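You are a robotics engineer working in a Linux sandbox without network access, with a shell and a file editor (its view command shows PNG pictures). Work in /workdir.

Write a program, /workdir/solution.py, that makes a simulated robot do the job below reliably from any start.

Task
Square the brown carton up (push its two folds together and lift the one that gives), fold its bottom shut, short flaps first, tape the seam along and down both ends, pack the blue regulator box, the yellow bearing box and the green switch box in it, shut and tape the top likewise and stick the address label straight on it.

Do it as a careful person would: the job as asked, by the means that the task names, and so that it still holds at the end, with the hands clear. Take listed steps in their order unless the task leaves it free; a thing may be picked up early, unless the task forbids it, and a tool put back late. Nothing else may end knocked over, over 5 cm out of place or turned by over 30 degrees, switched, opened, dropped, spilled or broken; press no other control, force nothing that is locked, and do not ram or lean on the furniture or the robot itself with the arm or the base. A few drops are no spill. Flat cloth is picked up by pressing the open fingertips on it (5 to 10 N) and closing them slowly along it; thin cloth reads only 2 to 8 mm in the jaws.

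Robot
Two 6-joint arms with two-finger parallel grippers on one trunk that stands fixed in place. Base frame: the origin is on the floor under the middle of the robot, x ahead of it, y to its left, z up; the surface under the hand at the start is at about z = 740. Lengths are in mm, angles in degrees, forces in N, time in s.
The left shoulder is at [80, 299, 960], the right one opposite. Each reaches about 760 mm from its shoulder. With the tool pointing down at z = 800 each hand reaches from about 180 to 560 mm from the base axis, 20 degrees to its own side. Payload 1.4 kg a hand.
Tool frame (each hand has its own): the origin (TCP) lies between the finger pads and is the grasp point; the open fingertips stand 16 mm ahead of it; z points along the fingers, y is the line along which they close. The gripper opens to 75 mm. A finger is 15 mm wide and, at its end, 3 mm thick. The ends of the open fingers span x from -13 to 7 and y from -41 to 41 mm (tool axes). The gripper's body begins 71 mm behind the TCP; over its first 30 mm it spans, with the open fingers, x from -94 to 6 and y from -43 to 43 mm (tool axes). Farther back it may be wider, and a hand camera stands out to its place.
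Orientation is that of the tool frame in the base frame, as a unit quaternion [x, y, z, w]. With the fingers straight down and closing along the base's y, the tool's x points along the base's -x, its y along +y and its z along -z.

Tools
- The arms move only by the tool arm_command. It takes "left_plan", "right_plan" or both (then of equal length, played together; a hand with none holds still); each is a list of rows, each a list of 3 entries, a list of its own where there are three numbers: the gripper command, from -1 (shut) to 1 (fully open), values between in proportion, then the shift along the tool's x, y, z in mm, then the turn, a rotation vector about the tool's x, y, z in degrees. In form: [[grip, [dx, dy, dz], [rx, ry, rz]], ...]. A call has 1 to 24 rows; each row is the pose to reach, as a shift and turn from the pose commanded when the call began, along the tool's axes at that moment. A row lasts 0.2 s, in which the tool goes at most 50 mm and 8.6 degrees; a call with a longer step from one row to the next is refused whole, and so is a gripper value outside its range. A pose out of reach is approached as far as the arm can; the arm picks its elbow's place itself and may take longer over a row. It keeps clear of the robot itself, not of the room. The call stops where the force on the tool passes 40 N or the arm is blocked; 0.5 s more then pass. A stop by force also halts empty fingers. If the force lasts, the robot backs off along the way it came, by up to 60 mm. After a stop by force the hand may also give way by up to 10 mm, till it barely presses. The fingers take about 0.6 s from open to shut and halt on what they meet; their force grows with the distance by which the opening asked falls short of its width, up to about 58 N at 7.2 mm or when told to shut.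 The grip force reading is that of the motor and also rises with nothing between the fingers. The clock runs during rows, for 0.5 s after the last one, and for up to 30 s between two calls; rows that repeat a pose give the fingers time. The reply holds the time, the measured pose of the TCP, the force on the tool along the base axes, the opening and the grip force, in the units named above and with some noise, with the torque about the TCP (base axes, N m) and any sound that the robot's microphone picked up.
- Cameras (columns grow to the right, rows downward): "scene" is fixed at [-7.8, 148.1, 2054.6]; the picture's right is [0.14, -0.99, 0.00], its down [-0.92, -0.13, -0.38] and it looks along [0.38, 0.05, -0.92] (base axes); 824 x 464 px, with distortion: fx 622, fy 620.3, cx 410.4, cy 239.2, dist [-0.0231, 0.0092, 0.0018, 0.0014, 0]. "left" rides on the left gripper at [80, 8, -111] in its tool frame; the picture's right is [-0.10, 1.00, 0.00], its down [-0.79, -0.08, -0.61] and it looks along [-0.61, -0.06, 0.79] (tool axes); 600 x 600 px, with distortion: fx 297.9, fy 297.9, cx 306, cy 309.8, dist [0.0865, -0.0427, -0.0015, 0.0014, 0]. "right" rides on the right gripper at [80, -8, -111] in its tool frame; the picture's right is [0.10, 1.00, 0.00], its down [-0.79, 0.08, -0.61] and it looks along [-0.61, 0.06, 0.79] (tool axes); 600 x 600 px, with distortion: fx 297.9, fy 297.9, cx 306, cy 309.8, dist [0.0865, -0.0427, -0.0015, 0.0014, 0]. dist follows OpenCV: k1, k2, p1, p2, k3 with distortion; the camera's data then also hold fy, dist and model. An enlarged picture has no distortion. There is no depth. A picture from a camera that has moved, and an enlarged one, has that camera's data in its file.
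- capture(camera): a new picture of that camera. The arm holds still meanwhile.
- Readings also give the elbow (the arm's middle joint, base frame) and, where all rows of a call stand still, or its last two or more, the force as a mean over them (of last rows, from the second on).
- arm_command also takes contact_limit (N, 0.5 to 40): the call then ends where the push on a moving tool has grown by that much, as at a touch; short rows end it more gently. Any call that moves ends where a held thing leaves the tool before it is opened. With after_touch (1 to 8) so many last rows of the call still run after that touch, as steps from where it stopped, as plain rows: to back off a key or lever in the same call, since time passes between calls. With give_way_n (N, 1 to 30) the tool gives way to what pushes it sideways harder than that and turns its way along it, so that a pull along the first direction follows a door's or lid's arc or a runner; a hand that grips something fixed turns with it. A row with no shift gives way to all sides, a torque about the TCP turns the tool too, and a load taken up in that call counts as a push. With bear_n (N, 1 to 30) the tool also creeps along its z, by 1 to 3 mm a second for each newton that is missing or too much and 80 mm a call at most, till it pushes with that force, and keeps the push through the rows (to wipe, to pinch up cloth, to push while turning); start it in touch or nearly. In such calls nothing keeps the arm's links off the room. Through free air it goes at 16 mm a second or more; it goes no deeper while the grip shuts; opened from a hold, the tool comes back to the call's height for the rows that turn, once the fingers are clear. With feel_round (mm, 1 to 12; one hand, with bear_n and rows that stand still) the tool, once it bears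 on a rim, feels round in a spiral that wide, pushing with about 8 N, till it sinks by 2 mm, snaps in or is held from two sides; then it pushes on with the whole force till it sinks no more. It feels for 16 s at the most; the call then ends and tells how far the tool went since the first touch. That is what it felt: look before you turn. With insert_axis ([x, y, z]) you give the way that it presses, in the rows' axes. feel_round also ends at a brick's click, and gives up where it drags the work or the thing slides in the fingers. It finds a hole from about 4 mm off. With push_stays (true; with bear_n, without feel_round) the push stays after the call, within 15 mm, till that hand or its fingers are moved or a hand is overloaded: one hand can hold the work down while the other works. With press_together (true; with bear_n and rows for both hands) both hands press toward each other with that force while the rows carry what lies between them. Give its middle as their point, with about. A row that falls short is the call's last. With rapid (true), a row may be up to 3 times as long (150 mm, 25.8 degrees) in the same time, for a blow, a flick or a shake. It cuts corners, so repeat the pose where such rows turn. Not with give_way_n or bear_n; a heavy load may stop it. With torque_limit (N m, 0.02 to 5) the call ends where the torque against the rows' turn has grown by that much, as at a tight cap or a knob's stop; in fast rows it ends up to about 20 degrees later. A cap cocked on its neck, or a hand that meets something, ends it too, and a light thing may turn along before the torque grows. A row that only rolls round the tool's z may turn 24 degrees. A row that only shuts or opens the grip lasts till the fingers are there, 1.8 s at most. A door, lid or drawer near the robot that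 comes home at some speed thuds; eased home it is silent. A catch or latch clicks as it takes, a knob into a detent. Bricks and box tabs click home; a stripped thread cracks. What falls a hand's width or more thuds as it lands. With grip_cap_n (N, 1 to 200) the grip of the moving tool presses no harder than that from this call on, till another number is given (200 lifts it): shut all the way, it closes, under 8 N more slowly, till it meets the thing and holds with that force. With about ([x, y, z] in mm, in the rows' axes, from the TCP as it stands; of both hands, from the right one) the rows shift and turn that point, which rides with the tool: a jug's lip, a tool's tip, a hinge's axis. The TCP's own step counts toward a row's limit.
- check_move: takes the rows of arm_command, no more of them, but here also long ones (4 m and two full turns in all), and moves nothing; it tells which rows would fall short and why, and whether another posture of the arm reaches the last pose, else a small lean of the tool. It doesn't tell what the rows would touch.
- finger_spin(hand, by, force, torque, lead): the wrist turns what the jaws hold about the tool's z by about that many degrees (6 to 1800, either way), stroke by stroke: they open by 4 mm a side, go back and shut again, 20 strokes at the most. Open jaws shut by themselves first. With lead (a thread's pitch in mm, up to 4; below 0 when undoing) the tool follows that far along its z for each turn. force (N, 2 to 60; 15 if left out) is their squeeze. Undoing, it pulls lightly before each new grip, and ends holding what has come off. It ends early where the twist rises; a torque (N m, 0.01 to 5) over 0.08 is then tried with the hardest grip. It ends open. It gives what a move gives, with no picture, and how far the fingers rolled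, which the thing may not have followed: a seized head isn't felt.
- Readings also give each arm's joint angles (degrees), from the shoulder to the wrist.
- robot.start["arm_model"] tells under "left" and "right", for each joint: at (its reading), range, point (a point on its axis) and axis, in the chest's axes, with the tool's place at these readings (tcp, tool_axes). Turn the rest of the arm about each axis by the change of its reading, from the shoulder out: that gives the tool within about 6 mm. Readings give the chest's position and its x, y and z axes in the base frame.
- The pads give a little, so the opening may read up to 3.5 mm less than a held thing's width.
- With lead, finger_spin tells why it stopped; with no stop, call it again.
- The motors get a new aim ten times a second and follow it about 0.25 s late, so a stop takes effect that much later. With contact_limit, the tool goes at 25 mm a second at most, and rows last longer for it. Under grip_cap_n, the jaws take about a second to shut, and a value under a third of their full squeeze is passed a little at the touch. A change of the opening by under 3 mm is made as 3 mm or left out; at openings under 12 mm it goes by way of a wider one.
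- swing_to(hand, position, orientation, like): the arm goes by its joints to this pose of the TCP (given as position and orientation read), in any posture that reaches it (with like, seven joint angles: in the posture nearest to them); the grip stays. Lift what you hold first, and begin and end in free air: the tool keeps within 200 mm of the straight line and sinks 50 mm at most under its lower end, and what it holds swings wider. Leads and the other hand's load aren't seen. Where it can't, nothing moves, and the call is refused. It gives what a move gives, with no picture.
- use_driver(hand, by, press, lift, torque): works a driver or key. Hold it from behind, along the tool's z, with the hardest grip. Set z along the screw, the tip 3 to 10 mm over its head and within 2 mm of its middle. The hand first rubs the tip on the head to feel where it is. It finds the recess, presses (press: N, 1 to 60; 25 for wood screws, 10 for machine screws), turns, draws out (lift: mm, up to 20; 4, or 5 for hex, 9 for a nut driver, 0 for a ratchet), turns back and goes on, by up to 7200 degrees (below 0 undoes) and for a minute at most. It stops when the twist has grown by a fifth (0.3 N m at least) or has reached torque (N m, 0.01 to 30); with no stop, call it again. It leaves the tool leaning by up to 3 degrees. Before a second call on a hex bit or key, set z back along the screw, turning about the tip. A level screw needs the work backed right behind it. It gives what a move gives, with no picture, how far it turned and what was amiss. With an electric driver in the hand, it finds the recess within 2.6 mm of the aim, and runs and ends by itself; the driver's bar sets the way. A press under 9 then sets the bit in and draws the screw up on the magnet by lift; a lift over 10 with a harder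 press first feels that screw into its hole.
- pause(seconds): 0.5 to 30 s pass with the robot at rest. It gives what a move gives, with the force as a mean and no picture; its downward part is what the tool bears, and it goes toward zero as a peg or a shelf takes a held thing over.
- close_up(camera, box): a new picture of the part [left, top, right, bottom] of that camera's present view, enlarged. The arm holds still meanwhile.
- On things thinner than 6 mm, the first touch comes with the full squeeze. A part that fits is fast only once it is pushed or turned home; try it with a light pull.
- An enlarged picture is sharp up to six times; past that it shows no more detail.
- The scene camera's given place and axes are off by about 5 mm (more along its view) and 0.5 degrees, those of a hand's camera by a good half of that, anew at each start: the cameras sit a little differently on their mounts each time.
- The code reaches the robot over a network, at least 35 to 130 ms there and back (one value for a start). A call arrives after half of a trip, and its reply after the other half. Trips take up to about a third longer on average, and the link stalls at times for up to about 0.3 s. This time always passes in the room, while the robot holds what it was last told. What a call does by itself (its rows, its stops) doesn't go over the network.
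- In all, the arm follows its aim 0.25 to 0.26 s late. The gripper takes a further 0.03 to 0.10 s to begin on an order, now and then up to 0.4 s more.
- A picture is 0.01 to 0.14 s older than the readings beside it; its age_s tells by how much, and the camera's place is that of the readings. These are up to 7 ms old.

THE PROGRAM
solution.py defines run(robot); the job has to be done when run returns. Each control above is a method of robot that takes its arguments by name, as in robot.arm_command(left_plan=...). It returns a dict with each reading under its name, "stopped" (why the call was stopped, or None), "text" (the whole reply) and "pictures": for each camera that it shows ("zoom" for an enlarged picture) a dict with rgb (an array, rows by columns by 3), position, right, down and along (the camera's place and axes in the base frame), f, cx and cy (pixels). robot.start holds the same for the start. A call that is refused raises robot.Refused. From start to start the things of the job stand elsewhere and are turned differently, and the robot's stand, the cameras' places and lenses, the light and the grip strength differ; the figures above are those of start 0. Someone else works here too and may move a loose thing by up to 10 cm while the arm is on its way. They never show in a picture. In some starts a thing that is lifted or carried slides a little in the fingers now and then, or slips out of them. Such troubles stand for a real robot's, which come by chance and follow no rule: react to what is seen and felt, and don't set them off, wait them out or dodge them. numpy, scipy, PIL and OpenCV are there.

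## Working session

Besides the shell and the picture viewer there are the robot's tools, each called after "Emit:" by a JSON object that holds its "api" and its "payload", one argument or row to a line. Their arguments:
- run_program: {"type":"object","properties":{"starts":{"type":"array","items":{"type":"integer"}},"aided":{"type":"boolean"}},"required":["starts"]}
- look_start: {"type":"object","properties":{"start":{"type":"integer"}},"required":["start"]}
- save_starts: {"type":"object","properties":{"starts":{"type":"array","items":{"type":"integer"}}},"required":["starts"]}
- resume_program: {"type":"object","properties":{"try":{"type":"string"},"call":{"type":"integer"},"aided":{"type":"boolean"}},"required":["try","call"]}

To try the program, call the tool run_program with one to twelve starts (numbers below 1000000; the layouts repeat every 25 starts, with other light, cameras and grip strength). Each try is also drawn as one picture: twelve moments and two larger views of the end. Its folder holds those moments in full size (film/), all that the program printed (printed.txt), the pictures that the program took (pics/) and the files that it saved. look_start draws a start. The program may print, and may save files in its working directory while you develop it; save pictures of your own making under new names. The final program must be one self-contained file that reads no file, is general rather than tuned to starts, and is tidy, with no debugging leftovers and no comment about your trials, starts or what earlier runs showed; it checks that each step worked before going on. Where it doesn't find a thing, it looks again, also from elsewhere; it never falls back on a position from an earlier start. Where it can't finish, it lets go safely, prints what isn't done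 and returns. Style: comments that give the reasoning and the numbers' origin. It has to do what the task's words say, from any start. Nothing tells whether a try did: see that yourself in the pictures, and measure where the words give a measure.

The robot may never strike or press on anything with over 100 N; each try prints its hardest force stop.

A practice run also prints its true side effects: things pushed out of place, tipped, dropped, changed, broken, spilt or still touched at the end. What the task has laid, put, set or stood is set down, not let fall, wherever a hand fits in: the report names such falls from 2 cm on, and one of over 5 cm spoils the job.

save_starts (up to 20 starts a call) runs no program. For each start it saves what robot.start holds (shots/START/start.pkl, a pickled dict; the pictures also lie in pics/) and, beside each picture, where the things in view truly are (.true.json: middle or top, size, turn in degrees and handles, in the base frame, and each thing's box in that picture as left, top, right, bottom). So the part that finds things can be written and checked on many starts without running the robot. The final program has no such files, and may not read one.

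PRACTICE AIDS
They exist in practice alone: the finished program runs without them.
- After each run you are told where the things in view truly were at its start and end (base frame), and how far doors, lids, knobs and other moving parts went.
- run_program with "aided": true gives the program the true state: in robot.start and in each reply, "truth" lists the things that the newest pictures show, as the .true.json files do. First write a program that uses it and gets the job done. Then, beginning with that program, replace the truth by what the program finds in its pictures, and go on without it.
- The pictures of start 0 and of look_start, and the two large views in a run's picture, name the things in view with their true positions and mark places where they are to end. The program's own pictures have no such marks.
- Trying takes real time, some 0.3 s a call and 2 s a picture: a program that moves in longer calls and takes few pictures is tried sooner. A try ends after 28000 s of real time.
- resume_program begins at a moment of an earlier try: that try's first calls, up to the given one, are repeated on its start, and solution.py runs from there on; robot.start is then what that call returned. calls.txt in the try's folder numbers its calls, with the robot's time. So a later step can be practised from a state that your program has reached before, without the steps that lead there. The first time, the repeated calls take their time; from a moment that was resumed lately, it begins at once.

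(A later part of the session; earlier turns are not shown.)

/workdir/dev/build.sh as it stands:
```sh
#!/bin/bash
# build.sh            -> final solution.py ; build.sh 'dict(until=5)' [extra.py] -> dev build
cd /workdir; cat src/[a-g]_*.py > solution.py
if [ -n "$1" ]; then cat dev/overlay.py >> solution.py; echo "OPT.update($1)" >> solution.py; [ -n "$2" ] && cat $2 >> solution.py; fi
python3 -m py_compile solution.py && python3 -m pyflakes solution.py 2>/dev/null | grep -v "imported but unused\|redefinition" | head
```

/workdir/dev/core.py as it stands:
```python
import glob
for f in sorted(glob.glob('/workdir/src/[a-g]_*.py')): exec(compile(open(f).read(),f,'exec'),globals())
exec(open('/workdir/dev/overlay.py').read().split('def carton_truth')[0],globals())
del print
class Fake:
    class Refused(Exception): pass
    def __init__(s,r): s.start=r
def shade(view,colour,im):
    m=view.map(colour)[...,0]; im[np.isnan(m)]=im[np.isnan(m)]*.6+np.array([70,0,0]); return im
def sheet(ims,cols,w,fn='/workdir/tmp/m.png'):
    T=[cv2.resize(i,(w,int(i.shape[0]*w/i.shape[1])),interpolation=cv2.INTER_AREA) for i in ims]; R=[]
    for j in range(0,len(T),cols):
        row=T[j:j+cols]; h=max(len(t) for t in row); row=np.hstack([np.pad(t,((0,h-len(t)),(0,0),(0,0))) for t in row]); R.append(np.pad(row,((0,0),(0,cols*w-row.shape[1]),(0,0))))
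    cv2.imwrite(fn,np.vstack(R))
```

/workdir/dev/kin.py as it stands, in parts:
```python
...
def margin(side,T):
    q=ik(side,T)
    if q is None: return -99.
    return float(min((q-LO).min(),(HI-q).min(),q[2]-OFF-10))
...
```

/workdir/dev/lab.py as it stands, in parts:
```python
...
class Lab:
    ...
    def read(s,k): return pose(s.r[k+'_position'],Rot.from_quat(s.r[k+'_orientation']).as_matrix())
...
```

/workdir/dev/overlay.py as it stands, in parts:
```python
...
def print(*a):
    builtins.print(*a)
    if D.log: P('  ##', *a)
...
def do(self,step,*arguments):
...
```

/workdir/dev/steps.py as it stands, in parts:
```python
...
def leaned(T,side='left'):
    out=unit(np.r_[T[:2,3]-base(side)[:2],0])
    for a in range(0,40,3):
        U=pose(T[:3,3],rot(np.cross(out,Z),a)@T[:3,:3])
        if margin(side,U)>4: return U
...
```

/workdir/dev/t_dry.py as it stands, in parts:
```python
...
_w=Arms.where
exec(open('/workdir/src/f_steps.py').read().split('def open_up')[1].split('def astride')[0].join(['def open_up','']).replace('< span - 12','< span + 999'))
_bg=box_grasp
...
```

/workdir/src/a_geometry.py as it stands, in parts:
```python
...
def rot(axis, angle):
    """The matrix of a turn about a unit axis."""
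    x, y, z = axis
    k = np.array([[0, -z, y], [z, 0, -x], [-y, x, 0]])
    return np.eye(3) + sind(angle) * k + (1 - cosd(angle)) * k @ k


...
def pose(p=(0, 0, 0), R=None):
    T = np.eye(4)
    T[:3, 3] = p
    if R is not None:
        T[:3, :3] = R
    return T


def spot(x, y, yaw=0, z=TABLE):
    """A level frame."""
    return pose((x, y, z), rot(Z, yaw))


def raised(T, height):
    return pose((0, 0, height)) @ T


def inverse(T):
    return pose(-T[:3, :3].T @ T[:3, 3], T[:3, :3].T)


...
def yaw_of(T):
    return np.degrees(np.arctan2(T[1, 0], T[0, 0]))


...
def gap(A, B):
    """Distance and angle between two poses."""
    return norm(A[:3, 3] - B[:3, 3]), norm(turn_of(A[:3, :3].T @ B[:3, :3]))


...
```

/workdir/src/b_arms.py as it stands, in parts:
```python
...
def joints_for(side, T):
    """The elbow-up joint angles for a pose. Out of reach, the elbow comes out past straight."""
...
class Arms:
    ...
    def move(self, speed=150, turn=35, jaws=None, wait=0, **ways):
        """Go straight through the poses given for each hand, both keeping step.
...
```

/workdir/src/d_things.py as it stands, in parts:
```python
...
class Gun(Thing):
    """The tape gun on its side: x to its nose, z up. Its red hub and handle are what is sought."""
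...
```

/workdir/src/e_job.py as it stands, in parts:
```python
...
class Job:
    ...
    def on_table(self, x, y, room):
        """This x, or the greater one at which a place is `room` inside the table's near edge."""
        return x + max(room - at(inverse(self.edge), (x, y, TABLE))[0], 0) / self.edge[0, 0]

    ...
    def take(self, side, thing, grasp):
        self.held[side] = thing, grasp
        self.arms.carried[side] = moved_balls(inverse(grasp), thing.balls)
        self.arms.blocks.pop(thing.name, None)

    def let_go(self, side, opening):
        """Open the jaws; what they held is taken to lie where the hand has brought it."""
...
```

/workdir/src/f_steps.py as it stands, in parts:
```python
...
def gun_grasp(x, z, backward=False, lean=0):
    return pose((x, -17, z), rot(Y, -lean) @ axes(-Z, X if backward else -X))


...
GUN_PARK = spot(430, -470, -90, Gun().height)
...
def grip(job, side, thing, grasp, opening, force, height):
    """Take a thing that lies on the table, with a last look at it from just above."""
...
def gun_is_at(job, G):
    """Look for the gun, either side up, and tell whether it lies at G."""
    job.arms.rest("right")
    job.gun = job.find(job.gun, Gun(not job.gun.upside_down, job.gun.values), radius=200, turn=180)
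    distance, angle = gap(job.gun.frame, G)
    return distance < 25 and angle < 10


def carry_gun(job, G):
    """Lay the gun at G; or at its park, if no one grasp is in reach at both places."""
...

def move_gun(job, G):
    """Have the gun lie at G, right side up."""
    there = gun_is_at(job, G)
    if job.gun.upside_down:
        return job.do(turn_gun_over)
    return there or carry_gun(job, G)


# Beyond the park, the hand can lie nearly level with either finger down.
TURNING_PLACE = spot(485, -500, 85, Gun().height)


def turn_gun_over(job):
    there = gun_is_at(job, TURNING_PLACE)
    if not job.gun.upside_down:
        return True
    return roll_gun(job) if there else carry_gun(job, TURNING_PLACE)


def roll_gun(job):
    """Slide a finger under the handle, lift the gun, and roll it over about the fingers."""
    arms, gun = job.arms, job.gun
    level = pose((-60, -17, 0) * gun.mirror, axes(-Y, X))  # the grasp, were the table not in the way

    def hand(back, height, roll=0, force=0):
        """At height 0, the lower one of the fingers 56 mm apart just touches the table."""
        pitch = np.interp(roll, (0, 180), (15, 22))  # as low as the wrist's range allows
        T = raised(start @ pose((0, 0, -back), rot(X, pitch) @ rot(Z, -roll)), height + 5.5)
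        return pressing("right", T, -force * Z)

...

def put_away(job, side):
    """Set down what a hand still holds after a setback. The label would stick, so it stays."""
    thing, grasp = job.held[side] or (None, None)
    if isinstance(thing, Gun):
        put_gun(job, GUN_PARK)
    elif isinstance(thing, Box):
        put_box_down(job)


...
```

```bash
cd /workdir; ls runs/087_start12 runs/087_start12/film; tail -32 runs/087_start12/log.txt | cut -c1-200; echo; grep -a "roll_gun" runs/087_start4/log.txt runs/087_start11/log.txt| cut -c1-200
```

```text
runs/087_start12:
cal0035.pkl
calls.txt
film
film.png
log.txt
mark0001.pkl
mark0009.pkl
mark0036.pkl
mark0047.pkl
mark0064.pkl
mark0085.pkl
mark0089.pkl
mark0104.pkl
mark0108.pkl
mark0135.pkl
mark0156.pkl
marks.pkl
pics
printed.txt
solution.py
stop.jpg
v0008.jpg
v0008.pkl
v0012.jpg
v0012.pkl
v0035.jpg
v0035.pkl
v0039.jpg
v0039.pkl
v0042.jpg
v0042.pkl
v0046.jpg
v0046.pkl
v0050.jpg
v0050.pkl
v0054.jpg
v0054.pkl
v0067.jpg
v0067.pkl
v0070.jpg
v0070.pkl
v0074.jpg
v0074.pkl
v0088.jpg
v0088.pkl
v0093.jpg
v0093.pkl
v0107.jpg
v0107.pkl
v0109.jpg
v0109.pkl
v0112.jpg
v0112.pkl
v0115.jpg
v0115.pkl
v0118.jpg
v0118.pkl
v0121.jpg
v0121.pkl
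v0125.jpg
v0125.pkl
v0138.jpg
v0138.pkl
v0141.jpg
v0141.pkl
v0145.jpg
v0145.pkl
v0159.jpg
v0159.pkl
v0162.jpg
v0162.pkl
v0166.jpg
v0166.pkl

runs/087_start12/film:
00_0s.png
01_21s.png
02_46s.png
03_67s.png
04_84s.png
05_105s.png
06_127s.png
07_155s.png
08_189s.png
09_227s.png
10_269s.png
11_305s.png
    133 let_go:1217 r tip[ 449 -392  754] e[ 2 -1  5] r[-0 -0 -0] F[-1  0  2] o49.8
    134 put_gun:1343 r tip[ 444 -390  812] e[-3  0 -8] r[ 0  1 -0] F[ 0 -0 -2] o49.8
STEP 135 t=227 [5] turn_gun_over  #1
    137 gun_is_at:1348 r tip[ 289 -253 1030] e[ 2 -2  1] r[-0 -0 -1] F[ 1 -0 -0] o49.8
  see 138 Gun#0 s s=0.35 [ 430.4 -487.   -91.3] (0.2s) TRUE [444.0, -473.0, 767.0] yaw-89 tilt176
    139 find:1178 r tip[ 421 -465  938] e[-1  1  2] r[-0 -0  0] F[-5  2 -2] o49.8
  see 141 Gun#0 sr s=0.77 [ 430.5 -477.2  -88.9] (0.2s) TRUE [444.0, -473.0, 767.0] yaw-89 tilt176
    143 grip:1322 r tip[ 444 -418  816] e[-2 -1 -4] r[ 0  0 -1] F[ 4 -1 -0] o49.8
  see 145 Gun#0 sr s=0.53 [ 429.3 -477.   -90.5] (0.2s) TRUE [444.0, -473.0, 767.0] yaw-89 tilt176
    146 grip:1325 r tip[ 446 -420  814] e[-0 -1  4] r[-0 -0  0] F[-5  0  1] o49.8
    147 grip:1326 r tip[ 450 -420  756] e[ 3 -2  6] r[-0 -1  0] F[0 1 2] o49.8
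    148 grip:1326 r tip[ 448 -419  751] e[ 3 -2  6] r[-0 -1  0] F[0 1 2] o49.8
    149 grip:1327 r tip[ 448 -419  751] e[ 3 -2  5] r[-0 -1  0] F[1 1 1] o22.0
    150 take_gun:1335 r tip[ 446 -420  789] e[ -7   9 -22] r[3 2 0] F[-5  1 -5] o21.8
    152 put_gun:1340 r tip[ 464 -555  801] e[ -5  -4 -11] r[-2  2  0] F[-9  6 -4] o21.8
    153 put_gun:1341 r tip[ 461 -560  751] e[-1 -3  1] r[-1  0  0] F[ 4 -2  0] o21.8
    154 let_go:1217 r tip[ 462 -560  750] e[-1 -2  0] r[-0  0  0] F[ 4 -2  1] o49.8
    155 put_gun:1343 r tip[ 459 -558  811] e[-4 -1 -9] r[0 1 0] F[-2  2 -1] o49.8
STEP 156 t=270 [5] turn_gun_over  #2
    158 gun_is_at:1348 r tip[ 287 -252 1030] e[ 1 -1  1] r[-0  0 -1] F[ 2 -2  3] o49.8
  see 159 Gun#0 s s=0.47 [ 474.5 -512.5   85.8] (0.2s) TRUE [495.0, -512.0, 767.0] yaw85 tilt176
    160 find:1178 r tip[ 449 -483  949] e[-1  4  1] r[ 0 -1  1] F[-9  4 -4] o49.8
  see 162 Gun#0 sr s=0.55 [ 484.7 -511.    84. ] (0.4s) TRUE [495.0, -512.0, 767.0] yaw85 tilt176
    164 roll_gun:1399 r tip[ 437 -569  841] e[-0 -0  1] r[-0  0  0] F[-0 -0  0] o55.8
  see 166 Gun#0 sr s=0.37 [ 497.4 -505.9   81.4] (0.2s) TRUE [495.0, -512.0, 767.0] yaw85 tilt176
    167 roll_gun:1401 r tip[ 435 -570  783] e[-1 -1  3] r[0 0 0] F[-1  2  6] o55.8
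    168 roll_gun:1401 r tip[ 436 -569  780] e[-2  0  2] r[0 0 0] F[-1  1  4] o55.8
    169 roll_gun:1402 r tip[ 473 -578  771] e[-0 -9 20] r[-3 -3 -0] F[-4  0  5] o55.5
    170 roll_gun:1403 r tip[ 475 -573  762] e[ 2 -4 11] r[-1 -1 -0] F[ 0 -0  1] o0.0
    171 roll_gun:1406 r tip[ 459 -569 1004] e[ 3  2 -6] r[ 1  1 -0] F[ 1  1 -3] o0.0
  ## turn_gun_over: the jaws did not get the tape gun
STOPPED

runs/087_start4/log.txt:    83 roll_gun:1399 r tip[ 444 -555  840] e[-1  3  0] r[-0 -0  0] F[-2  1  5] o55.8
runs/087_start4/log.txt:    86 roll_gun:1401 r tip[ 443 -556  783] e[-1  2  2] r[-0 -0  0] F[ 0 -1  1] o55.8
runs/087_start4/log.txt:    87 roll_gun:1401 r tip[ 445 -558  781] e[-1  2  2] r[-0 -0  0] F[-1  1  3] o55.8
runs/087_start4/log.txt:    88 roll_gun:1402 r tip[ 482 -566  773] e[ 0 -8 20] r[-3 -3 -0] F[-6  1  8] o55.5
runs/087_start4/log.txt:    89 roll_gun:1403 r tip[ 483 -565  765] e[ 1 -7 13] r[-3 -2 -0] F[-4  0  3] o37.8
runs/087_start4/log.txt:    90 roll_gun:1406 r tip[ 462 -562  978] e[ -1  -2 -31] r[ 1  4 -2] F[ 0  1 -7] o33.8
runs/087_start4/log.txt:    92 roll_gun:1409 r tip[ 450 -542  960] e[-11   9 -48] r[ 9  7 -1] F[ 3 -3 -4] o33.8
runs/087_start4/log.txt:    93 roll_gun:1411 r tip[ 484 -558  792] e[-1 -3  6] r[-1 -1 -0] F[-2 -0  4] o33.8
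runs/087_start4/log.txt:    95 roll_gun:1415 r tip[ 441 -552  846] e[ 2  0 -3] r[ 0  0 -0] F[ 4 -1 -5] o55.8
runs/087_start4/log.txt:    157 roll_gun:1399 r tip[ 442 -572  841] e[-1  1  1] r[-0  0  0] F[-2  2  3] o55.8
runs/087_start4/log.txt:    160 roll_gun:1401 r tip[ 442 -573  783] e[-1  1  2] r[-0  0  0] F[-1  1  3] o55.8
runs/087_start4/log.txt:    161 roll_gun:1401 r tip[ 443 -574  781] e[-1 -1  2] r[-1  0  0] F[-1  2  3] o55.8
runs/087_start4/log.txt:    162 roll_gun:1402 r tip[ 480 -583  773] e[ -0 -10  21] r[-3 -3 -0] F[-5  1  8] o55.5
runs/087_start4/log.txt:    163 roll_gun:1403 r tip[ 482 -577  764] e[ 2 -5 12] r[-1 -2  0] F[-1 -1  2] o0.0
runs/087_start4/log.txt:    164 roll_gun:1406 r tip[ 465 -573 1004] e[ 2  2 -6] r[ 1  1 -0] F[ 2  1 -2] o0.0
runs/087_start11/log.txt:    83 roll_gun:1399 r tip[ 445 -561  844] e[1 1 4] r[-0  0  0] F[0 0 3] o56.0
runs/087_start11/log.txt:    86 roll_gun:1401 r tip[ 444 -559  783] e[-0  2  2] r[-0 -0  0] F[-1  1  3] o56.0
runs/087_start11/log.txt:    87 roll_gun:1401 r tip[ 444 -561  781] e[-0  2  2] r[-0  0  0] F[-1  1  4] o56.0
runs/087_start11/log.txt:    88 roll_gun:1402 r tip[ 483 -570  774] e[  2 -11  22] r[-3 -3  0] F[-5  0  8] o55.4
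runs/087_start11/log.txt:    89 roll_gun:1403 r tip[ 482 -568  766] e[ 1 -8 14] r[-2 -2 -0] F[-2  1  5] o38.1
runs/087_start11/log.txt:    90 roll_gun:1406 r tip[ 463 -564  979] e[ -1  -1 -31] r[ 0  4 -2] F[ 1  0 -6] o33.9
runs/087_start11/log.txt:    92 roll_gun:1409 r tip[ 451 -546  960] e[-12  10 -48] r[ 9  7 -1] F[ 0 -1 -4] o33.9
runs/087_start11/log.txt:    93 roll_gun:1411 r tip[ 484 -562  797] e[ 0 -4 10] r[-2 -1  0] F[-2  1  3] o33.9
runs/087_start11/log.txt:    95 roll_gun:1415 r tip[ 441 -554  847] e[ 2  1 -2] r[0 0 0] F[ 3 -2 -6] o55.7
runs/087_start11/log.txt:    154 roll_gun:1399 r tip[ 439 -568  841] e[-0  1  0] r[-0 -0  0] F[-2  2  4] o55.7
runs/087_start11/log.txt:    157 roll_gun:1401 r tip[ 439 -568  782] e[0 1 2] r[0 0 0] F[-2  2  4] o55.7
runs/087_start11/log.txt:    158 roll_gun:1401 r tip[ 440 -568  781] e[1 1 2] r[0 0 0] F[-1  2  5] o55.7
runs/087_start11/log.txt:    159 roll_gun:1402 r tip[ 477 -580  774] e[  1 -12  22] r[-3 -3 -0] F[-5  1  7] o55.4
runs/087_start11/log.txt:    160 roll_gun:1403 r tip[ 478 -573  761] e[ 2 -5 10] r[-1 -2  0] F[ 0 -2  2] o0.0
runs/087_start11/log.txt:    161 roll_gun:1406 r tip[ 461 -570 1003] e[ 2  0 -7] r[ 1  0 -0] F[ 1  1 -2] o0.0
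```

View /workdir/runs/087_start12/film.png

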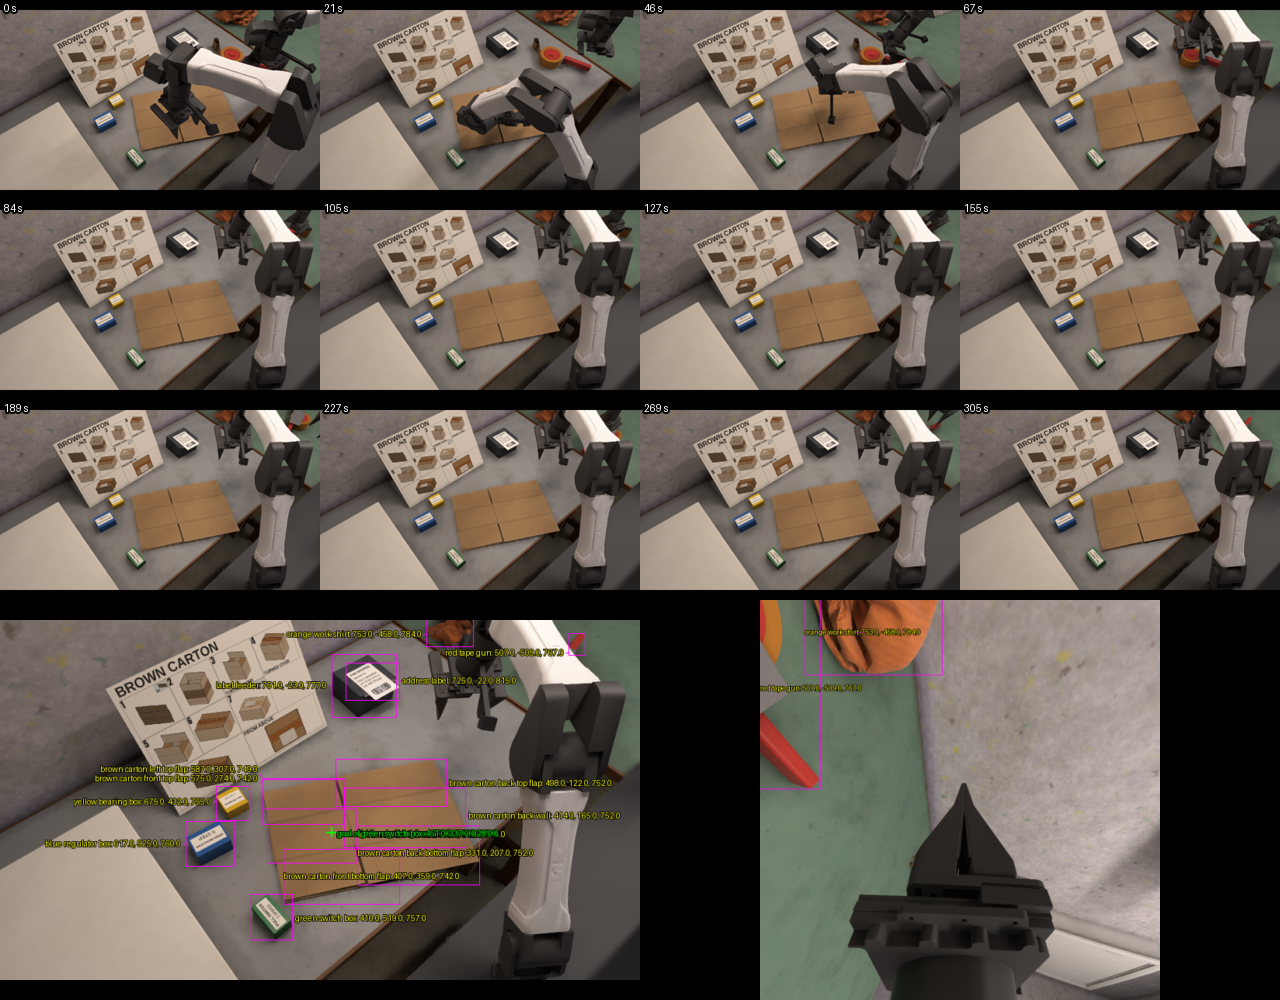

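```bash
cd /workdir; python3 - <<'E'
import re
s=open('src/f_steps.py').read()
a=s.index('def move_gun(job, G):'); b=s.index('def put_away(job, side):')
new='''def move_gun(job, G):
    """Have the gun lie at G, right side up."""
    there = gun_is_at(job, G)
    if job.gun.upside_down and (np.array(gap(job.gun.frame, GUN_PARK)) < (40, 15)).all():
        return turn_gun_over(job)
    if job.gun.upside_down:
        return carry_gun(job, GUN_PARK)
    return there or carry_gun(job, G)


def turn_gun_over(job):
    """Walk the gun over its nose, holding the handle's end so lightly that it turns between the pads."""
    arms, gun = job.arms, job.gun
    grasp = pose((0, 34 * gun.upside_down, 0)) @ gun_grasp(-130, -7)
    grip(job, "right", gun, grasp, 50, 15, 70)
    # Way ahead, height and lean. The nose, 283 mm from the jaws, slides while the gun lies low;
    # steeper than 55 degrees it would jam, so there the hand goes round it.
    way = ((-20, 110, 25), (-90, 222, 40), (-22, 250, 20), (51, 260, 0), (109, 260, -5), (182, 250, -25),
           (270, 209, -40), (300, 130, -25), (300, 30, 0), (300, 5, 0))
    hands = [leaned("right", gun.frame @ pose(grasp[:3, 3] + (ahead, 0, up), rot(Y, -lean) @ grasp[:3, :3]))
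             for ahead, up, lean in way]
    arms.move(right=hands, speed=70)
    job.gun = Gun(not gun.upside_down)
    job.take("right", job.gun, inverse(gun.frame @ spot(40, 0, 180, 0)) @ hands[-1])
    job.let_go("right", 50)
    arms.move(right=leaned("right", raised(hands[-1], 70)))


'''
open('src/f_steps.py','w').write(s[:a]+new+s[b:])
E
cat > tmp/t6.py <<'E'
exec(open('/workdir/dev/core.py').read())
way = ((0,0,0),(-20, 110, 25), (-90, 222, 40), (-22, 250, 20), (51, 260, 0), (109, 260, -5), (182, 250, -25),(270, 209, -40), (300, 130, -25), (300, 30, 0), (300, 5, 0))
for back in (False,True):
  for G in GUN_PARK, spot(430,-510,90,769):
   for ud in (0,1):
    grasp = pose((0, 34*ud, 0)) @ gun_grasp(-130, -7,back)
    H=[G @ pose(grasp[:3, 3] + (ahead, 0, up), rot(Y, -lean) @ grasp[:3, :3]) for ahead, up, lean in way]
    print(back,round(yaw_of(G)),ud,[round(margin('right',T)) for T in H],[round(gap(T,leaned('right',T))[1]) for T in H])
    if ud: print(np.round([joints_for('right',T) for T in H[::2]]))
E
python3 tmp/t6.py
```

```text
False -90 0 [41, 26, -7, 1, -3, -10, -34, -40, -34, 7, 10] [0, 0, 0, 3, 6, 12, 24, 42, 24, 0, 0]
False -90 1 [40, 26, -11, -3, -8, -26, -32, -45, -39, -19, -18] [0, 0, 0, 6, 9, 12, 27, 45, 30, 6, 6]
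[[-12.  42.  99.  39.  90.  78.]
 [ 18.  36.  59.  99. 128. 112.]
 [-19.  35.  48.  96.  90.  71.]
 [-41.  64.  -0. 120.  71.  47.]
 [-49.  77. -10. 108.  74.  38.]
 [-45.  85.  11.  81.  90.  45.]]
False 90 0 [-9, -29, -61, -39, -23, -8, 11, 13, 27, 29, 29] [0, 0, 0, 0, 0, 0, 0, 0, 0, 0, 0]
False 90 1 [-12, -24, -56, -34, -15, -1, 14, 16, 30, 29, 29] [0, 0, 0, 0, 0, 0, 0, 0, 0, 0, 0]
[[ -40.   54.   76.   50.   90. -130.]
 [ -55.   69.  -27.  131.   68. -152.]
 [ -35.   44.   33.  103.   90. -125.]
 [  -8.   18.   85.   74.  115.  -98.]
 [  11.   26.  101.   58.  114.  -78.]
 [   1.   34.  112.   33.   90.  -89.]]
True -90 0 [29, 32, -5, 2, -1, -5, -37, -43, -25, -12, -12] [0, 0, 12, 3, 6, 9, 0, 0, 0, 0, 0]
True -90 1 [29, 29, -9, -1, -5, -10, -35, -41, -27, -9, -9] [0, 0, 12, 6, 6, 9, 0, 0, 0, 0, 0]
[[   1.   40.  102.   37.   90.  -89.]
 [  26.   44.   58.   97.  125.  -57.]
 [  -7.   29.   58.   93.   90.  -97.]
 [ -33.   58.    6.  123.   69. -126.]
 [ -44.   72.    2.  112.   72. -137.]
 [ -37.   60.   63.   57.   90. -127.]]
True 90 0 [-18, -42, -70, -50, -30, -20, 5, 11, 26, 40, 40] [6, 33, 0, 42, 21, 12, 3, 0, 0, 0, 0]
True 90 1 [10, -37, -65, -45, -25, -18, 10, 14, 29, 41, 41] [0, 27, 0, 39, 18, 9, 0, 0, 0, 0, 0]
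[[-47.  73.  39.  68.  90.  43.]
 [-58.  75. -37. 127.  70.  25.]
 [-43.  57.   4. 109.  90.  47.]
 [-20.  21.  71.  78. 113.  68.]
 [ -2.  20. 100.  59. 115.  88.]
 [-13.  36. 110.  35.  90.  77.]]
```

```bash
cd /workdir; cat > tmp/t6.py <<'E'
exec(open('/workdir/dev/core.py').read())
way = ((0,0,0),(-30, 110, 20), (-130, 222, 25), (-62, 250, 15), (11, 260, 0), (69, 260, -5), (142, 250, -15),(230, 209, -20), (260, 130, -10), (260, 30, 0), (260, 5, 0))
for back in (False,True):
  for x in 350,380,420:
   for yaw in (-90,-100,-110):
    G=spot(x,-440,yaw,769); ud=1
    grasp = pose((0, 34*ud, 0)) @ gun_grasp(-130, -7,back)
    H=[G @ pose(grasp[:3, 3] + (ahead, 0, up), rot(Y, -lean) @ grasp[:3, :3]) for ahead, up, lean in way]
    print(back,x,yaw,[round(margin('right',T)) for T in H],[round(gap(T,leaned('right',T))[1]) for T in H],H[-1][:2,3])
E
python3 tmp/t6.py
```

```text
False 350 -90 [38, 21, -3, 1, 2, 0, -8, -19, 7, 37, 41] [0, 0, 0, 6, 3, 6, 12, 15, 0, 0, 0] [ 367. -570.]
False 350 -100 [28, 12, -10, -4, 2, 1, -4, -9, 13, 41, 45] [0, 0, 0, 9, 3, 6, 9, 12, 0, 0, 0] [ 344.2 -571. ]
False 350 -110 [19, 4, -21, -9, 1, 1, 0, -2, 18, 44, 49] [0, 0, 0, 0, 6, 3, 6, 6, 0, 0, 0] [ 321.5 -568. ]
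False 380 -90 [37, 22, -5, -1, 1, -2, -12, -28, 2, 33, 37] [0, 0, 0, 6, 6, 6, 12, 18, 3, 0, 0] [ 397. -570.]
False 380 -100 [27, 13, -15, -6, -1, -2, -7, -14, 10, 37, 41] [0, 0, 0, 9, 6, 6, 9, 12, 0, 0, 0] [ 374.2 -571. ]
False 380 -110 [18, 4, -34, -14, -2, -1, -2, -4, 16, 41, 46] [0, 0, 0, 0, 6, 6, 6, 6, 0, 0, 0] [ 351.5 -568. ]
False 420 -90 [36, 22, -9, -5, -4, -7, -25, -26, -17, 26, 30] [0, 0, 0, 9, 6, 9, 15, 18, 6, 0, 0] [ 437. -570.]
False 420 -100 [27, 13, -32, -13, -6, -7, -14, -25, 3, 32, 36] [0, 0, 0, 12, 9, 9, 12, 15, 3, 0, 0] [ 414.2 -571. ]
False 420 -110 [17, 4, -32, -29, -8, -6, -7, -9, 12, 37, 41] [0, 0, 0, 0, 9, 9, 9, 9, 0, 0, 0] [ 391.5 -568. ]
True 350 -90 [34, 33, -3, 1, 2, 1, -6, -13, -12, -8, -8] [0, 0, 9, 6, 3, 6, 0, 0, 0, 0, 0] [ 367. -570.]
True 350 -100 [43, 26, -14, -5, 1, 1, -3, -5, -4, 0, 0] [0, 0, 15, 9, 6, 6, 9, 0, 0, 0, 0] [ 344.2 -571. ]
True 350 -110 [51, 19, -32, -13, -1, 1, 0, 0, 4, 9, 9] [0, 0, 21, 12, 6, 6, 6, 0, 0, 0, 0] [ 321.5 -568. ]
True 380 -90 [34, 31, -6, -1, 1, -1, -8, -13, -10, -6, -6] [0, 0, 9, 6, 6, 6, 0, 0, 0, 0, 0] [ 397. -570.]
True 380 -100 [42, 23, -23, -9, -1, -1, -5, -7, -1, 3, 3] [0, 0, 18, 12, 6, 6, 9, 0, 0, 0, 0] [ 374.2 -571. ]
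True 380 -110 [49, 15, -30, -28, -5, -2, -2, -1, 7, 12, 12] [0, 0, 24, 15, 9, 6, 6, 6, 0, 0, 0] [ 351.5 -568. ]
True 420 -90 [33, 27, -12, -5, -3, -5, -14, -29, -7, -3, -3] [0, 0, 12, 9, 6, 9, 12, 0, 0, 0, 0] [ 437. -570.]
True 420 -100 [42, 18, -29, -21, -7, -6, -10, -13, 2, 6, 6] [0, 0, 21, 15, 9, 9, 9, 0, 0, 0, 0] [ 414.2 -571. ]
True 420 -110 [43, 6, -33, -27, -16, -9, -7, -5, 11, 15, 15] [0, 0, 27, 18, 12, 9, 9, 6, 0, 0, 0] [ 391.5 -568. ]
```

```bash
cd /workdir; python3 - <<'E'
import re
s=open('src/f_steps.py').read()
a=s.index('def move_gun(job, G):'); b=s.index('def put_away(job, side):')
new='''def move_gun(job, G):
    """Have the gun lie at G, right side up."""
    there = gun_is_at(job, G)
    if job.gun.upside_down:
        return job.do(right_gun)
    return there or carry_gun(job, G)


def right_gun(job):
    # Nearer than the park, since the hand has to go high and far to the right.
    there = gun_is_at(job, G := spot(job.on_table(380, -440, 70), -440, -95, job.gun.height))
    if not job.gun.upside_down:
        return True
    return turn_gun_over(job) if there else carry_gun(job, G)


def turn_gun_over(job):
    """Walk the gun over its nose, holding the handle's end so lightly that it turns between the pads."""
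    arms, gun = job.arms, job.gun
    grasp = pose((0, 34 * gun.upside_down, 0)) @ gun_grasp(-130, -7)
    grip(job, "right", gun, grasp, 50, 15, 70)
    # Way ahead, height and lean. The nose, 283 mm from the jaws, slides while the gun lies low;
    # steeper than 55 degrees it would jam, so there the hand goes round it.
    way = ((-30, 110, 20), (-130, 222, 25), (-62, 248, 15), (11, 257, 0), (69, 257, -5), (142, 245, -15),
           (230, 203, -20), (260, 130, -10), (260, 30, 0), (260, 5, 0))
    hands = [leaned("right", gun.frame @ pose(grasp[:3, 3] + (ahead, 0, up), rot(Y, -lean) @ grasp[:3, :3]))
             for ahead, up, lean in way]
    arms.move(right=hands, speed=70)
    job.gun = Gun(not gun.upside_down)
    job.take("right", job.gun, inverse(gun.frame @ spot(0, 0, 180, 0)) @ hands[-1])
    job.let_go("right", 50)
    arms.move(right=leaned("right", raised(hands[-1], 70)))


'''.replace('''    there = gun_is_at(job, G := spot(job.on_table(380, -440, 70), -440, -95, job.gun.height))
''','''    G = spot(job.on_table(380, -440, 70), -440, -95, job.gun.height)
    there = gun_is_at(job, G)
''')
open('src/f_steps.py','w').write(s[:a]+new+s[b:])
E
cat > tmp/x3.py <<'E'

# ---- scenario: gun turned over, and turned back by the real step
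def x_to(job): return move_gun(job,spot(job.on_table(380, -440, 70), -440, -95, 769))
def x_roll(job):
    turn_gun_over(job); return True
def plan(job):
    return {'a':[(find_carton,),(calibrate,),(find_tools,),(x_to,),(x_roll,),(move_gun,GUN_PARK)]}
E
dev/build.sh 'dict(strict=1)' tmp/x3.py; sed -n 120,200p dev/overlay.py; python3 - <<'E'
exec(open('/workdir/dev/core.py').read())
g=gun_grasp(-130,-7); print(rot(Y,-25)@g[:3,2])
E
```

```text
        P('  packed board',np.nan_to_num(sample(v.map('board'),top)[:,0]).mean().round(2),'off',round(f.f_locals['off'],1),'TRUE',at(inverse(spot(*c['top'][:2],(c['yaw']+180)%180-90)),t['centre']) if c and t else '')
    return v
Job.picture=picture
def mark(job,name):
    job.arms.call('pause',seconds=.5); r=job.arms.reading
    dump(dict(job=job,index=D.index,n=D.n,T=D.T),f'mark{D.n:04d}.pkl')
    D.marks[D.n]=(r['t'],np.r_[r['left_position'],r['right_position']]); pickle.dump(D.marks,open('marks.pkl','wb'))
    P(f'STEP {D.n} t={r["t"]:.0f} [{D.index}] {name}')
class Stop(Exception): pass
def do(self,step,*arguments):
    for k in range(7):
        if D.last!=(self.arms.moves,D.index) : mark(self,f"{step.__name__} {[a for a in arguments if isinstance(a,(int,float,str))] or ''} #{k}"); D.last=(self.arms.moves,D.index)
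        try:
            if step(self,*arguments): return
        except Setback as setback:
            print(f"{step.__name__}: {setback}")
            if OPT.get('strict'): raise Stop
            self.recover()
    raise Unfinished(step.__name__)
Job.do=do; D.last=None
OPT={}
def run(robot):
    D.log=open('log.txt','w',buffering=1); D.start=int(re.search(r'start(\d+)',os.getcwd()).group(1)) if re.search(r'start(\d+)',os.getcwd()) else -1
    if robot.start['t']==0: job=Job(robot); first=0
    else:
        r=robot.start; key=np.r_[r['left_position'],r['right_position']]
        c=[(f,n) for f in sorted(glob.glob('/workdir/runs/*/marks.pkl')) for n,(t,p) in pickle.load(open(f,'rb')).items() if abs(t-r['t'])<.3 and norm(p-key)<2]
        f,n=c[-1]; st=load(f.replace('marks.pkl',f'mark{n:04d}.pkl')); job=st['job']; job.arms.robot=robot; job.arms.reading=r; first=st['index']; D.n=st['n']; D.T=st['T']; P('resumed',f,n)
        first=OPT.get('first',first)
    D.job=job; steps=[s for part in plan(job).values() for s in part]
    try:
        for D.index in range(first,len(steps)):
            if D.index>=OPT.get('until',99): mark(job,'END'); return
            job.do(*steps[D.index])
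        job.arms.rest(); P('ALL DONE',D.t); job.views(job.carton)
    except Stop: P('STOPPED'); job.views(job.carton); cv2.imwrite('stop.jpg',strip([w.rgb[...,::-1] for w in job.seen]))
    except (Unfinished,Setback) as e: print('UNFINISHED',e); job.recover()
    except Exception: P(traceback.format_exc()); raise
[ 0.4  0.  -0.9]
```

Emit:
{"api": "run_program", "payload": {
  "starts": [4,11,17],
  "aided": true
}}

```text
start 4: the program ran to its end; ended at 209 s after 113 calls; force stops 0; side effects: tape gun is still touched; picture: runs/088_start4/film.png
truly, at the start (base frame, mm): brown carton middle [405.0, 175.0, 742.0], turned -90.0 degrees; blue regulator box middle [514.0, 395.0, 760.0], turned -141.0 degrees; brown carton inside top [360.0, 175.0, 828.0], turned -90.0 degrees; yellow bearing box middle [368.0, 415.0, 755.0], turned -110.0 degrees; green switch box middle [628.0, 382.0, 757.0], turned -116.0 degrees; address label middle [640.0, -60.0, 815.0], turned -90.0 degrees; brown carton back bottom flap middle [311.0, 5.0, 752.0], turned to 0.0 degrees (shut 90.0, open 0.0); brown carton left bottom flap middle [315.0, 210.0, 749.0], turned to 0.0 degrees (shut 90.0, open 0.0); brown carton back wall middle [405.0, 5.0, 752.0], turned to 178.0 degrees (shut 90.0, open 0.0); brown carton front bottom flap middle [311.0, 175.0, 742.0], turned to 0.0 degrees (shut 90.0, open 0.0); brown carton left wall middle [405.0, 210.0, 749.0], turned to 2.0 degrees (shut 90.0, open 0.0); brown carton back top flap middle [499.0, 5.0, 752.0], turned to 0.0 degrees (shut 90.0, open 0.0); brown carton left top flap middle [495.0, 210.0, 749.0], turned to 0.0 degrees (shut 90.0, open 0.0); brown carton front top flap middle [499.0, 175.0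, 742.0], turned to 0.0 degrees (shut 90.0, open 0.0); red tape gun middle [449.0, -246.0, 769.0], turned 10.0 degrees; label feeder middle [666.0, -60.0, 777.0], turned -90.0 degrees
truly, at the end (base frame, mm): brown carton middle [405.0, 175.0, 742.0], turned -90.0 degrees; blue regulator box middle [514.0, 395.0, 760.0], turned -141.0 degrees; brown carton inside top [360.0, 175.0, 828.0], turned -90.0 degrees; yellow bearing box middle [368.0, 415.0, 755.0], turned -110.0 degrees; green switch box middle [628.0, 382.0, 757.0], turned -116.0 degrees; address label middle [640.0, -60.0, 815.0], turned -90.0 degrees; red tape gun middle [569.0, -591.0, 826.0], turned -2.0 degrees; orange work shirt middle [720.0, -506.0, 784.0], its own corners (two of the hem, then the upper outer ends) [[750.0, -594.0, 742.0], [693.0, -500.0, 742.0], [855.0, -564.0, 753.0], [687.0, -579.0, 743.0]], the middle of its top edge [732.0, -395.0, 744.0], 12% lying open; brown carton left bottom flap middle [315.0, 210.0, 749.0], turned to 0.0 degrees (shut 90.0, open 0.0); brown carton front bottom flap middle [311.0, 175.0, 742.0], turned to 0.0 degrees (shut 90.0, open 0.0); brown carton left wall middle [405.0, 210.0, 749.0], turned to 2.0 degrees (shut 90.0, open 0.0); brown carton left top flap middle [495.0, 210.0, 749.0], turned to 0.0 degrees (shut 90.0, open 0.0); brown carton front top flap middle [499.0, 175.0, 742.0], turned to 0.0 degrees (shut 90.0, open 0.0); brown carton back bottom flap middle [311.0, 5.0, 752.0], turned to 0.0 degrees (shut 90.0, open 0.0); brown carton back wall middle [405.0, 5.0, 752.0], turned to 178.0 degrees (shut 90.0, open 0.0); brown carton back top flap middle [499.0, 5.0, 752.0], turned to 0.0 degrees (shut 90.0, open 0.0)
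truly, parts that move: brown carton back bottom flap turns from 90 (shut) to 0 (open) degrees: 0 at the start, 0 to 0 on the way, 0 at the end; brown carton left bottom flap turns from 90 (shut) to 0 (open) degrees: 0 at the start, 0 to 0 on the way, 0 at the end; brown carton back wall turns from 90 (shut) to 0 (open) degrees: 178 at the start, 178 to 178 on the way, 178 at the end; brown carton front bottom flap turns from 90 (shut) to 0 (open) degrees: 0 at the start, 0 to 0 on the way, 0 at the end; brown carton left wall turns from 90 (shut) to 0 (open) degrees: 2 at the start, 2 to 2 on the way, 2 at the end; brown carton back top flap turns from 90 (shut) to 0 (open) degrees: 0 at the start, 0 to 0 on the way, 0 at the end; brown carton left top flap turns from 90 (shut) to 0 (open) degrees: 0 at the start, 0 to 0 on the way, 0 at the end; brown carton front top flap turns from 90 (shut) to 0 (open) degrees: 0 at the start, 0 to 0 on the way, 0 at the end
right_gun: the arm stopped: stopped in row 21 (right hand): the arm was blocked; the commanded pose is now the measured one

start 11: the program ran to its end; ended at 207 s after 113 calls; force stops 0; side effects: tape gun is still touched; picture: runs/088_start11/film.png
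truly, at the start (base frame, mm): brown carton middle [449.0, 219.0, 742.0], turned -73.0 degrees; blue regulator box middle [662.0, 455.0, 760.0], turned 147.0 degrees; brown carton inside top [406.0, 206.0, 828.0], turned -73.0 degrees; yellow bearing box middle [572.0, 426.0, 755.0], turned 93.0 degrees; green switch box middle [678.0, 338.0, 757.0], turned 36.0 degrees; address label middle [737.0, -72.0, 815.0], turned -65.0 degrees; brown carton back bottom flap middle [407.0, 29.0, 752.0], turned to 0.0 degrees (shut 90.0, open 0.0); brown carton right bottom flap middle [421.0, -4.0, 745.0], turned to -0.0 degrees (shut 90.0, open 0.0); brown carton front bottom flap middle [359.0, 192.0, 742.0], turned to 0.0 degrees (shut 90.0, open 0.0); brown carton left bottom flap middle [353.0, 227.0, 749.0], turned to 0.0 degrees (shut 90.0, open 0.0); brown carton back wall middle [497.0, 56.0, 752.0], turned to 178.0 degrees (shut 90.0, open 0.0); brown carton left wall middle [439.0, 252.0, 749.0], turned to 2.0 degrees (shut 90.0, open 0.0); brown carton left top flap middle [525.0, 278.0, 749.0], turned to 0.0 degrees (shut 90.0, open 0.0); brown carton front top flap middle [539.0, 245.0, 742.0], turned to 0.0 degrees (shut 90.0, open 0.0); brown carton back top flap middle [587.0, 82.0, 752.0], turned to 0.0 degrees (shut 90.0, open 0.0); red tape gun middle [505.0, -223.0, 769.0], turned 8.0 degrees
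truly, at the end (base frame, mm): brown carton middle [449.0, 219.0, 742.0], turned -73.0 degrees; blue regulator box middle [662.0, 455.0, 760.0], turned 147.0 degrees; brown carton inside top [406.0, 206.0, 828.0], turned -73.0 degrees; yellow bearing box middle [572.0, 426.0, 755.0], turned 93.0 degrees; green switch box middle [678.0, 338.0, 757.0], turned 36.0 degrees; address label middle [737.0, -72.0, 815.0], turned -65.0 degrees; red tape gun middle [581.0, -625.0, 824.0], turned -4.0 degrees; brown carton left bottom flap middle [353.0, 227.0, 749.0], turned to 0.0 degrees (shut 90.0, open 0.0); brown carton front bottom flap middle [359.0, 192.0, 742.0], turned to 0.0 degrees (shut 90.0, open 0.0); brown carton left wall middle [439.0, 252.0, 749.0], turned to 2.0 degrees (shut 90.0, open 0.0); orange work shirt middle [803.0, -508.0, 784.0], its own corners (two of the hem, then the upper outer ends) [[811.0, -602.0, 743.0], [784.0, -497.0, 742.0], [931.0, -588.0, 752.0], [743.0, -577.0, 741.0]], the middle of its top edge [834.0, -398.0, 744.0], 12% lying open; brown carton left top flap middle [525.0, 278.0, 749.0], turned to 0.0 degrees (shut 90.0, open 0.0); brown carton back bottom flap middle [407.0, 29.0, 752.0], turned to 0.0 degrees (shut 90.0, open 0.0); brown carton front top flap middle [539.0, 245.0, 742.0], turned to 0.0 degrees (shut 90.0, open 0.0); brown carton back wall middle [497.0, 56.0, 752.0], turned to 178.0 degrees (shut 90.0, open 0.0)
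truly, parts that move: brown carton back bottom flap turns from 90 (shut) to 0 (open) degrees: 0 at the start, 0 to 0 on the way, 0 at the end; brown carton right bottom flap turns from 90 (shut) to 0 (open) degrees: -0 at the start, -0 to -0 on the way, -0 at the end; brown carton front bottom flap turns from 90 (shut) to 0 (open) degrees: 0 at the start, 0 to 0 on the way, 0 at the end; brown carton left bottom flap turns from 90 (shut) to 0 (open) degrees: 0 at the start, 0 to 0 on the way, 0 at the end; brown carton back wall turns from 90 (shut) to 0 (open) degrees: 178 at the start, 178 to 178 on the way, 178 at the end; brown carton left wall turns from 90 (shut) to 0 (open) degrees: 2 at the start, 2 to 2 on the way, 2 at the end; brown carton left top flap turns from 90 (shut) to 0 (open) degrees: 0 at the start, 0 to 0 on the way, 0 at the end; brown carton front top flap turns from 90 (shut) to 0 (open) degrees: 0 at the start, 0 to 0 on the way, 0 at the end
right_gun: the arm stopped: stopped in row 22 (right hand): the arm was blocked; the commanded pose is now the measured one

start 17: the program ran to its end; ended at 221 s after 120 calls; force stops 0; side effects: tape gun is still touched; picture: runs/088_start17/film.png
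truly, at the start (base frame, mm): brown carton middle [459.0, 203.0, 742.0], turned -78.0 degrees; blue regulator box middle [553.0, 502.0, 760.0], turned 19.0 degrees; brown carton inside top [415.0, 193.0, 828.0], turned -78.0 degrees; yellow bearing box middle [620.0, 359.0, 755.0], turned 168.0 degrees; green switch box middle [710.0, 410.0, 757.0], turned 107.0 degrees; address label middle [754.0, -70.0, 815.0], turned -79.0 degrees; brown carton left bottom flap middle [364.0, 218.0, 749.0], turned to 0.0 degrees (shut 90.0, open 0.0); brown carton back bottom flap middle [403.0, 17.0, 752.0], turned to 0.0 degrees (shut 90.0, open 0.0); brown carton front bottom flap middle [367.0, 183.0, 742.0], turned to 0.0 degrees (shut 90.0, open 0.0); brown carton left wall middle [451.0, 237.0, 749.0], turned to 2.0 degrees (shut 90.0, open 0.0); brown carton back wall middle [495.0, 37.0, 752.0], turned to 178.0 degrees (shut 90.0, open 0.0); brown carton left top flap middle [539.0, 256.0, 749.0], turned to 0.0 degrees (shut 90.0, open 0.0); brown carton front top flap middle [551.0, 223.0, 742.0], turned to 0.0 degrees (shut 90.0, open 0.0); brown carton back top flap middle [587.0, 57.0, 752.0], turned to 0.0 degrees (shut 90.0, open 0.0)
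truly, at the end (base frame, mm): blue regulator box middle [553.0, 502.0, 760.0], turned 19.0 degrees; brown carton inside top [415.0, 193.0, 828.0], turned -78.0 degrees; yellow bearing box middle [620.0, 359.0, 755.0], turned 168.0 degrees; green switch box middle [710.0, 410.0, 757.0], turned 107.0 degrees; address label middle [754.0, -70.0, 815.0], turned -79.0 degrees; red tape gun middle [595.0, -606.0, 828.0], turned -2.0 degrees; brown carton left bottom flap middle [364.0, 218.0, 749.0], turned to 0.0 degrees (shut 90.0, open 0.0); brown carton front bottom flap middle [367.0, 183.0, 742.0], turned to 0.0 degrees (shut 90.0, open 0.0); brown carton left wall middle [451.0, 237.0, 749.0], turned to 2.0 degrees (shut 90.0, open 0.0); orange work shirt middle [853.0, -508.0, 784.0], its own corners (two of the hem, then the upper outer ends) [[861.0, -602.0, 743.0], [834.0, -497.0, 742.0], [981.0, -588.0, 752.0], [793.0, -577.0, 741.0]], the middle of its top edge [884.0, -398.0, 744.0], 12% lying open; brown carton left top flap middle [539.0, 256.0, 749.0], turned to 0.0 degrees (shut 90.0, open 0.0); brown carton back bottom flap middle [403.0, 17.0, 752.0], turned to 0.0 degrees (shut 90.0, open 0.0); brown carton front top flap middle [551.0, 223.0, 742.0], turned to 0.0 degrees (shut 90.0, open 0.0); brown carton back wall middle [495.0, 37.0, 752.0], turned to 178.0 degrees (shut 90.0, open 0.0)
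truly, parts that move: brown carton left bottom flap turns from 90 (shut) to 0 (open) degrees: 0 at the start, 0 to 0 on the way, 0 at the end; brown carton back bottom flap turns from 90 (shut) to 0 (open) degrees: 0 at the start, 0 to 0 on the way, 0 at the end; brown carton front bottom flap turns from 90 (shut) to 0 (open) degrees: 0 at the start, 0 to 0 on the way, 0 at the end; brown carton left wall turns from 90 (shut) to 0 (open) degrees: 2 at the start, 2 to 2 on the way, 2 at the end; brown carton back wall turns from 90 (shut) to 0 (open) degrees: 178 at the start, 178 to 178 on the way, 178 at the end; brown carton left top flap turns from 90 (shut) to 0 (open) degrees: 0 at the start, 0 to 0 on the way, 0 at the end; brown carton front top flap turns from 90 (shut) to 0 (open) degrees: 0 at the start, 0 to 0 on the way, 0 at the end; brown carton back top flap turns from 90 (shut) to 0 (open) degrees: 0 at the start, 0 to 0 on the way, 0 at the end
right_gun: the arm stopped: stopped in row 24 (right hand): the arm was blocked (hand on something outside); the commanded pose is now the measured one
```

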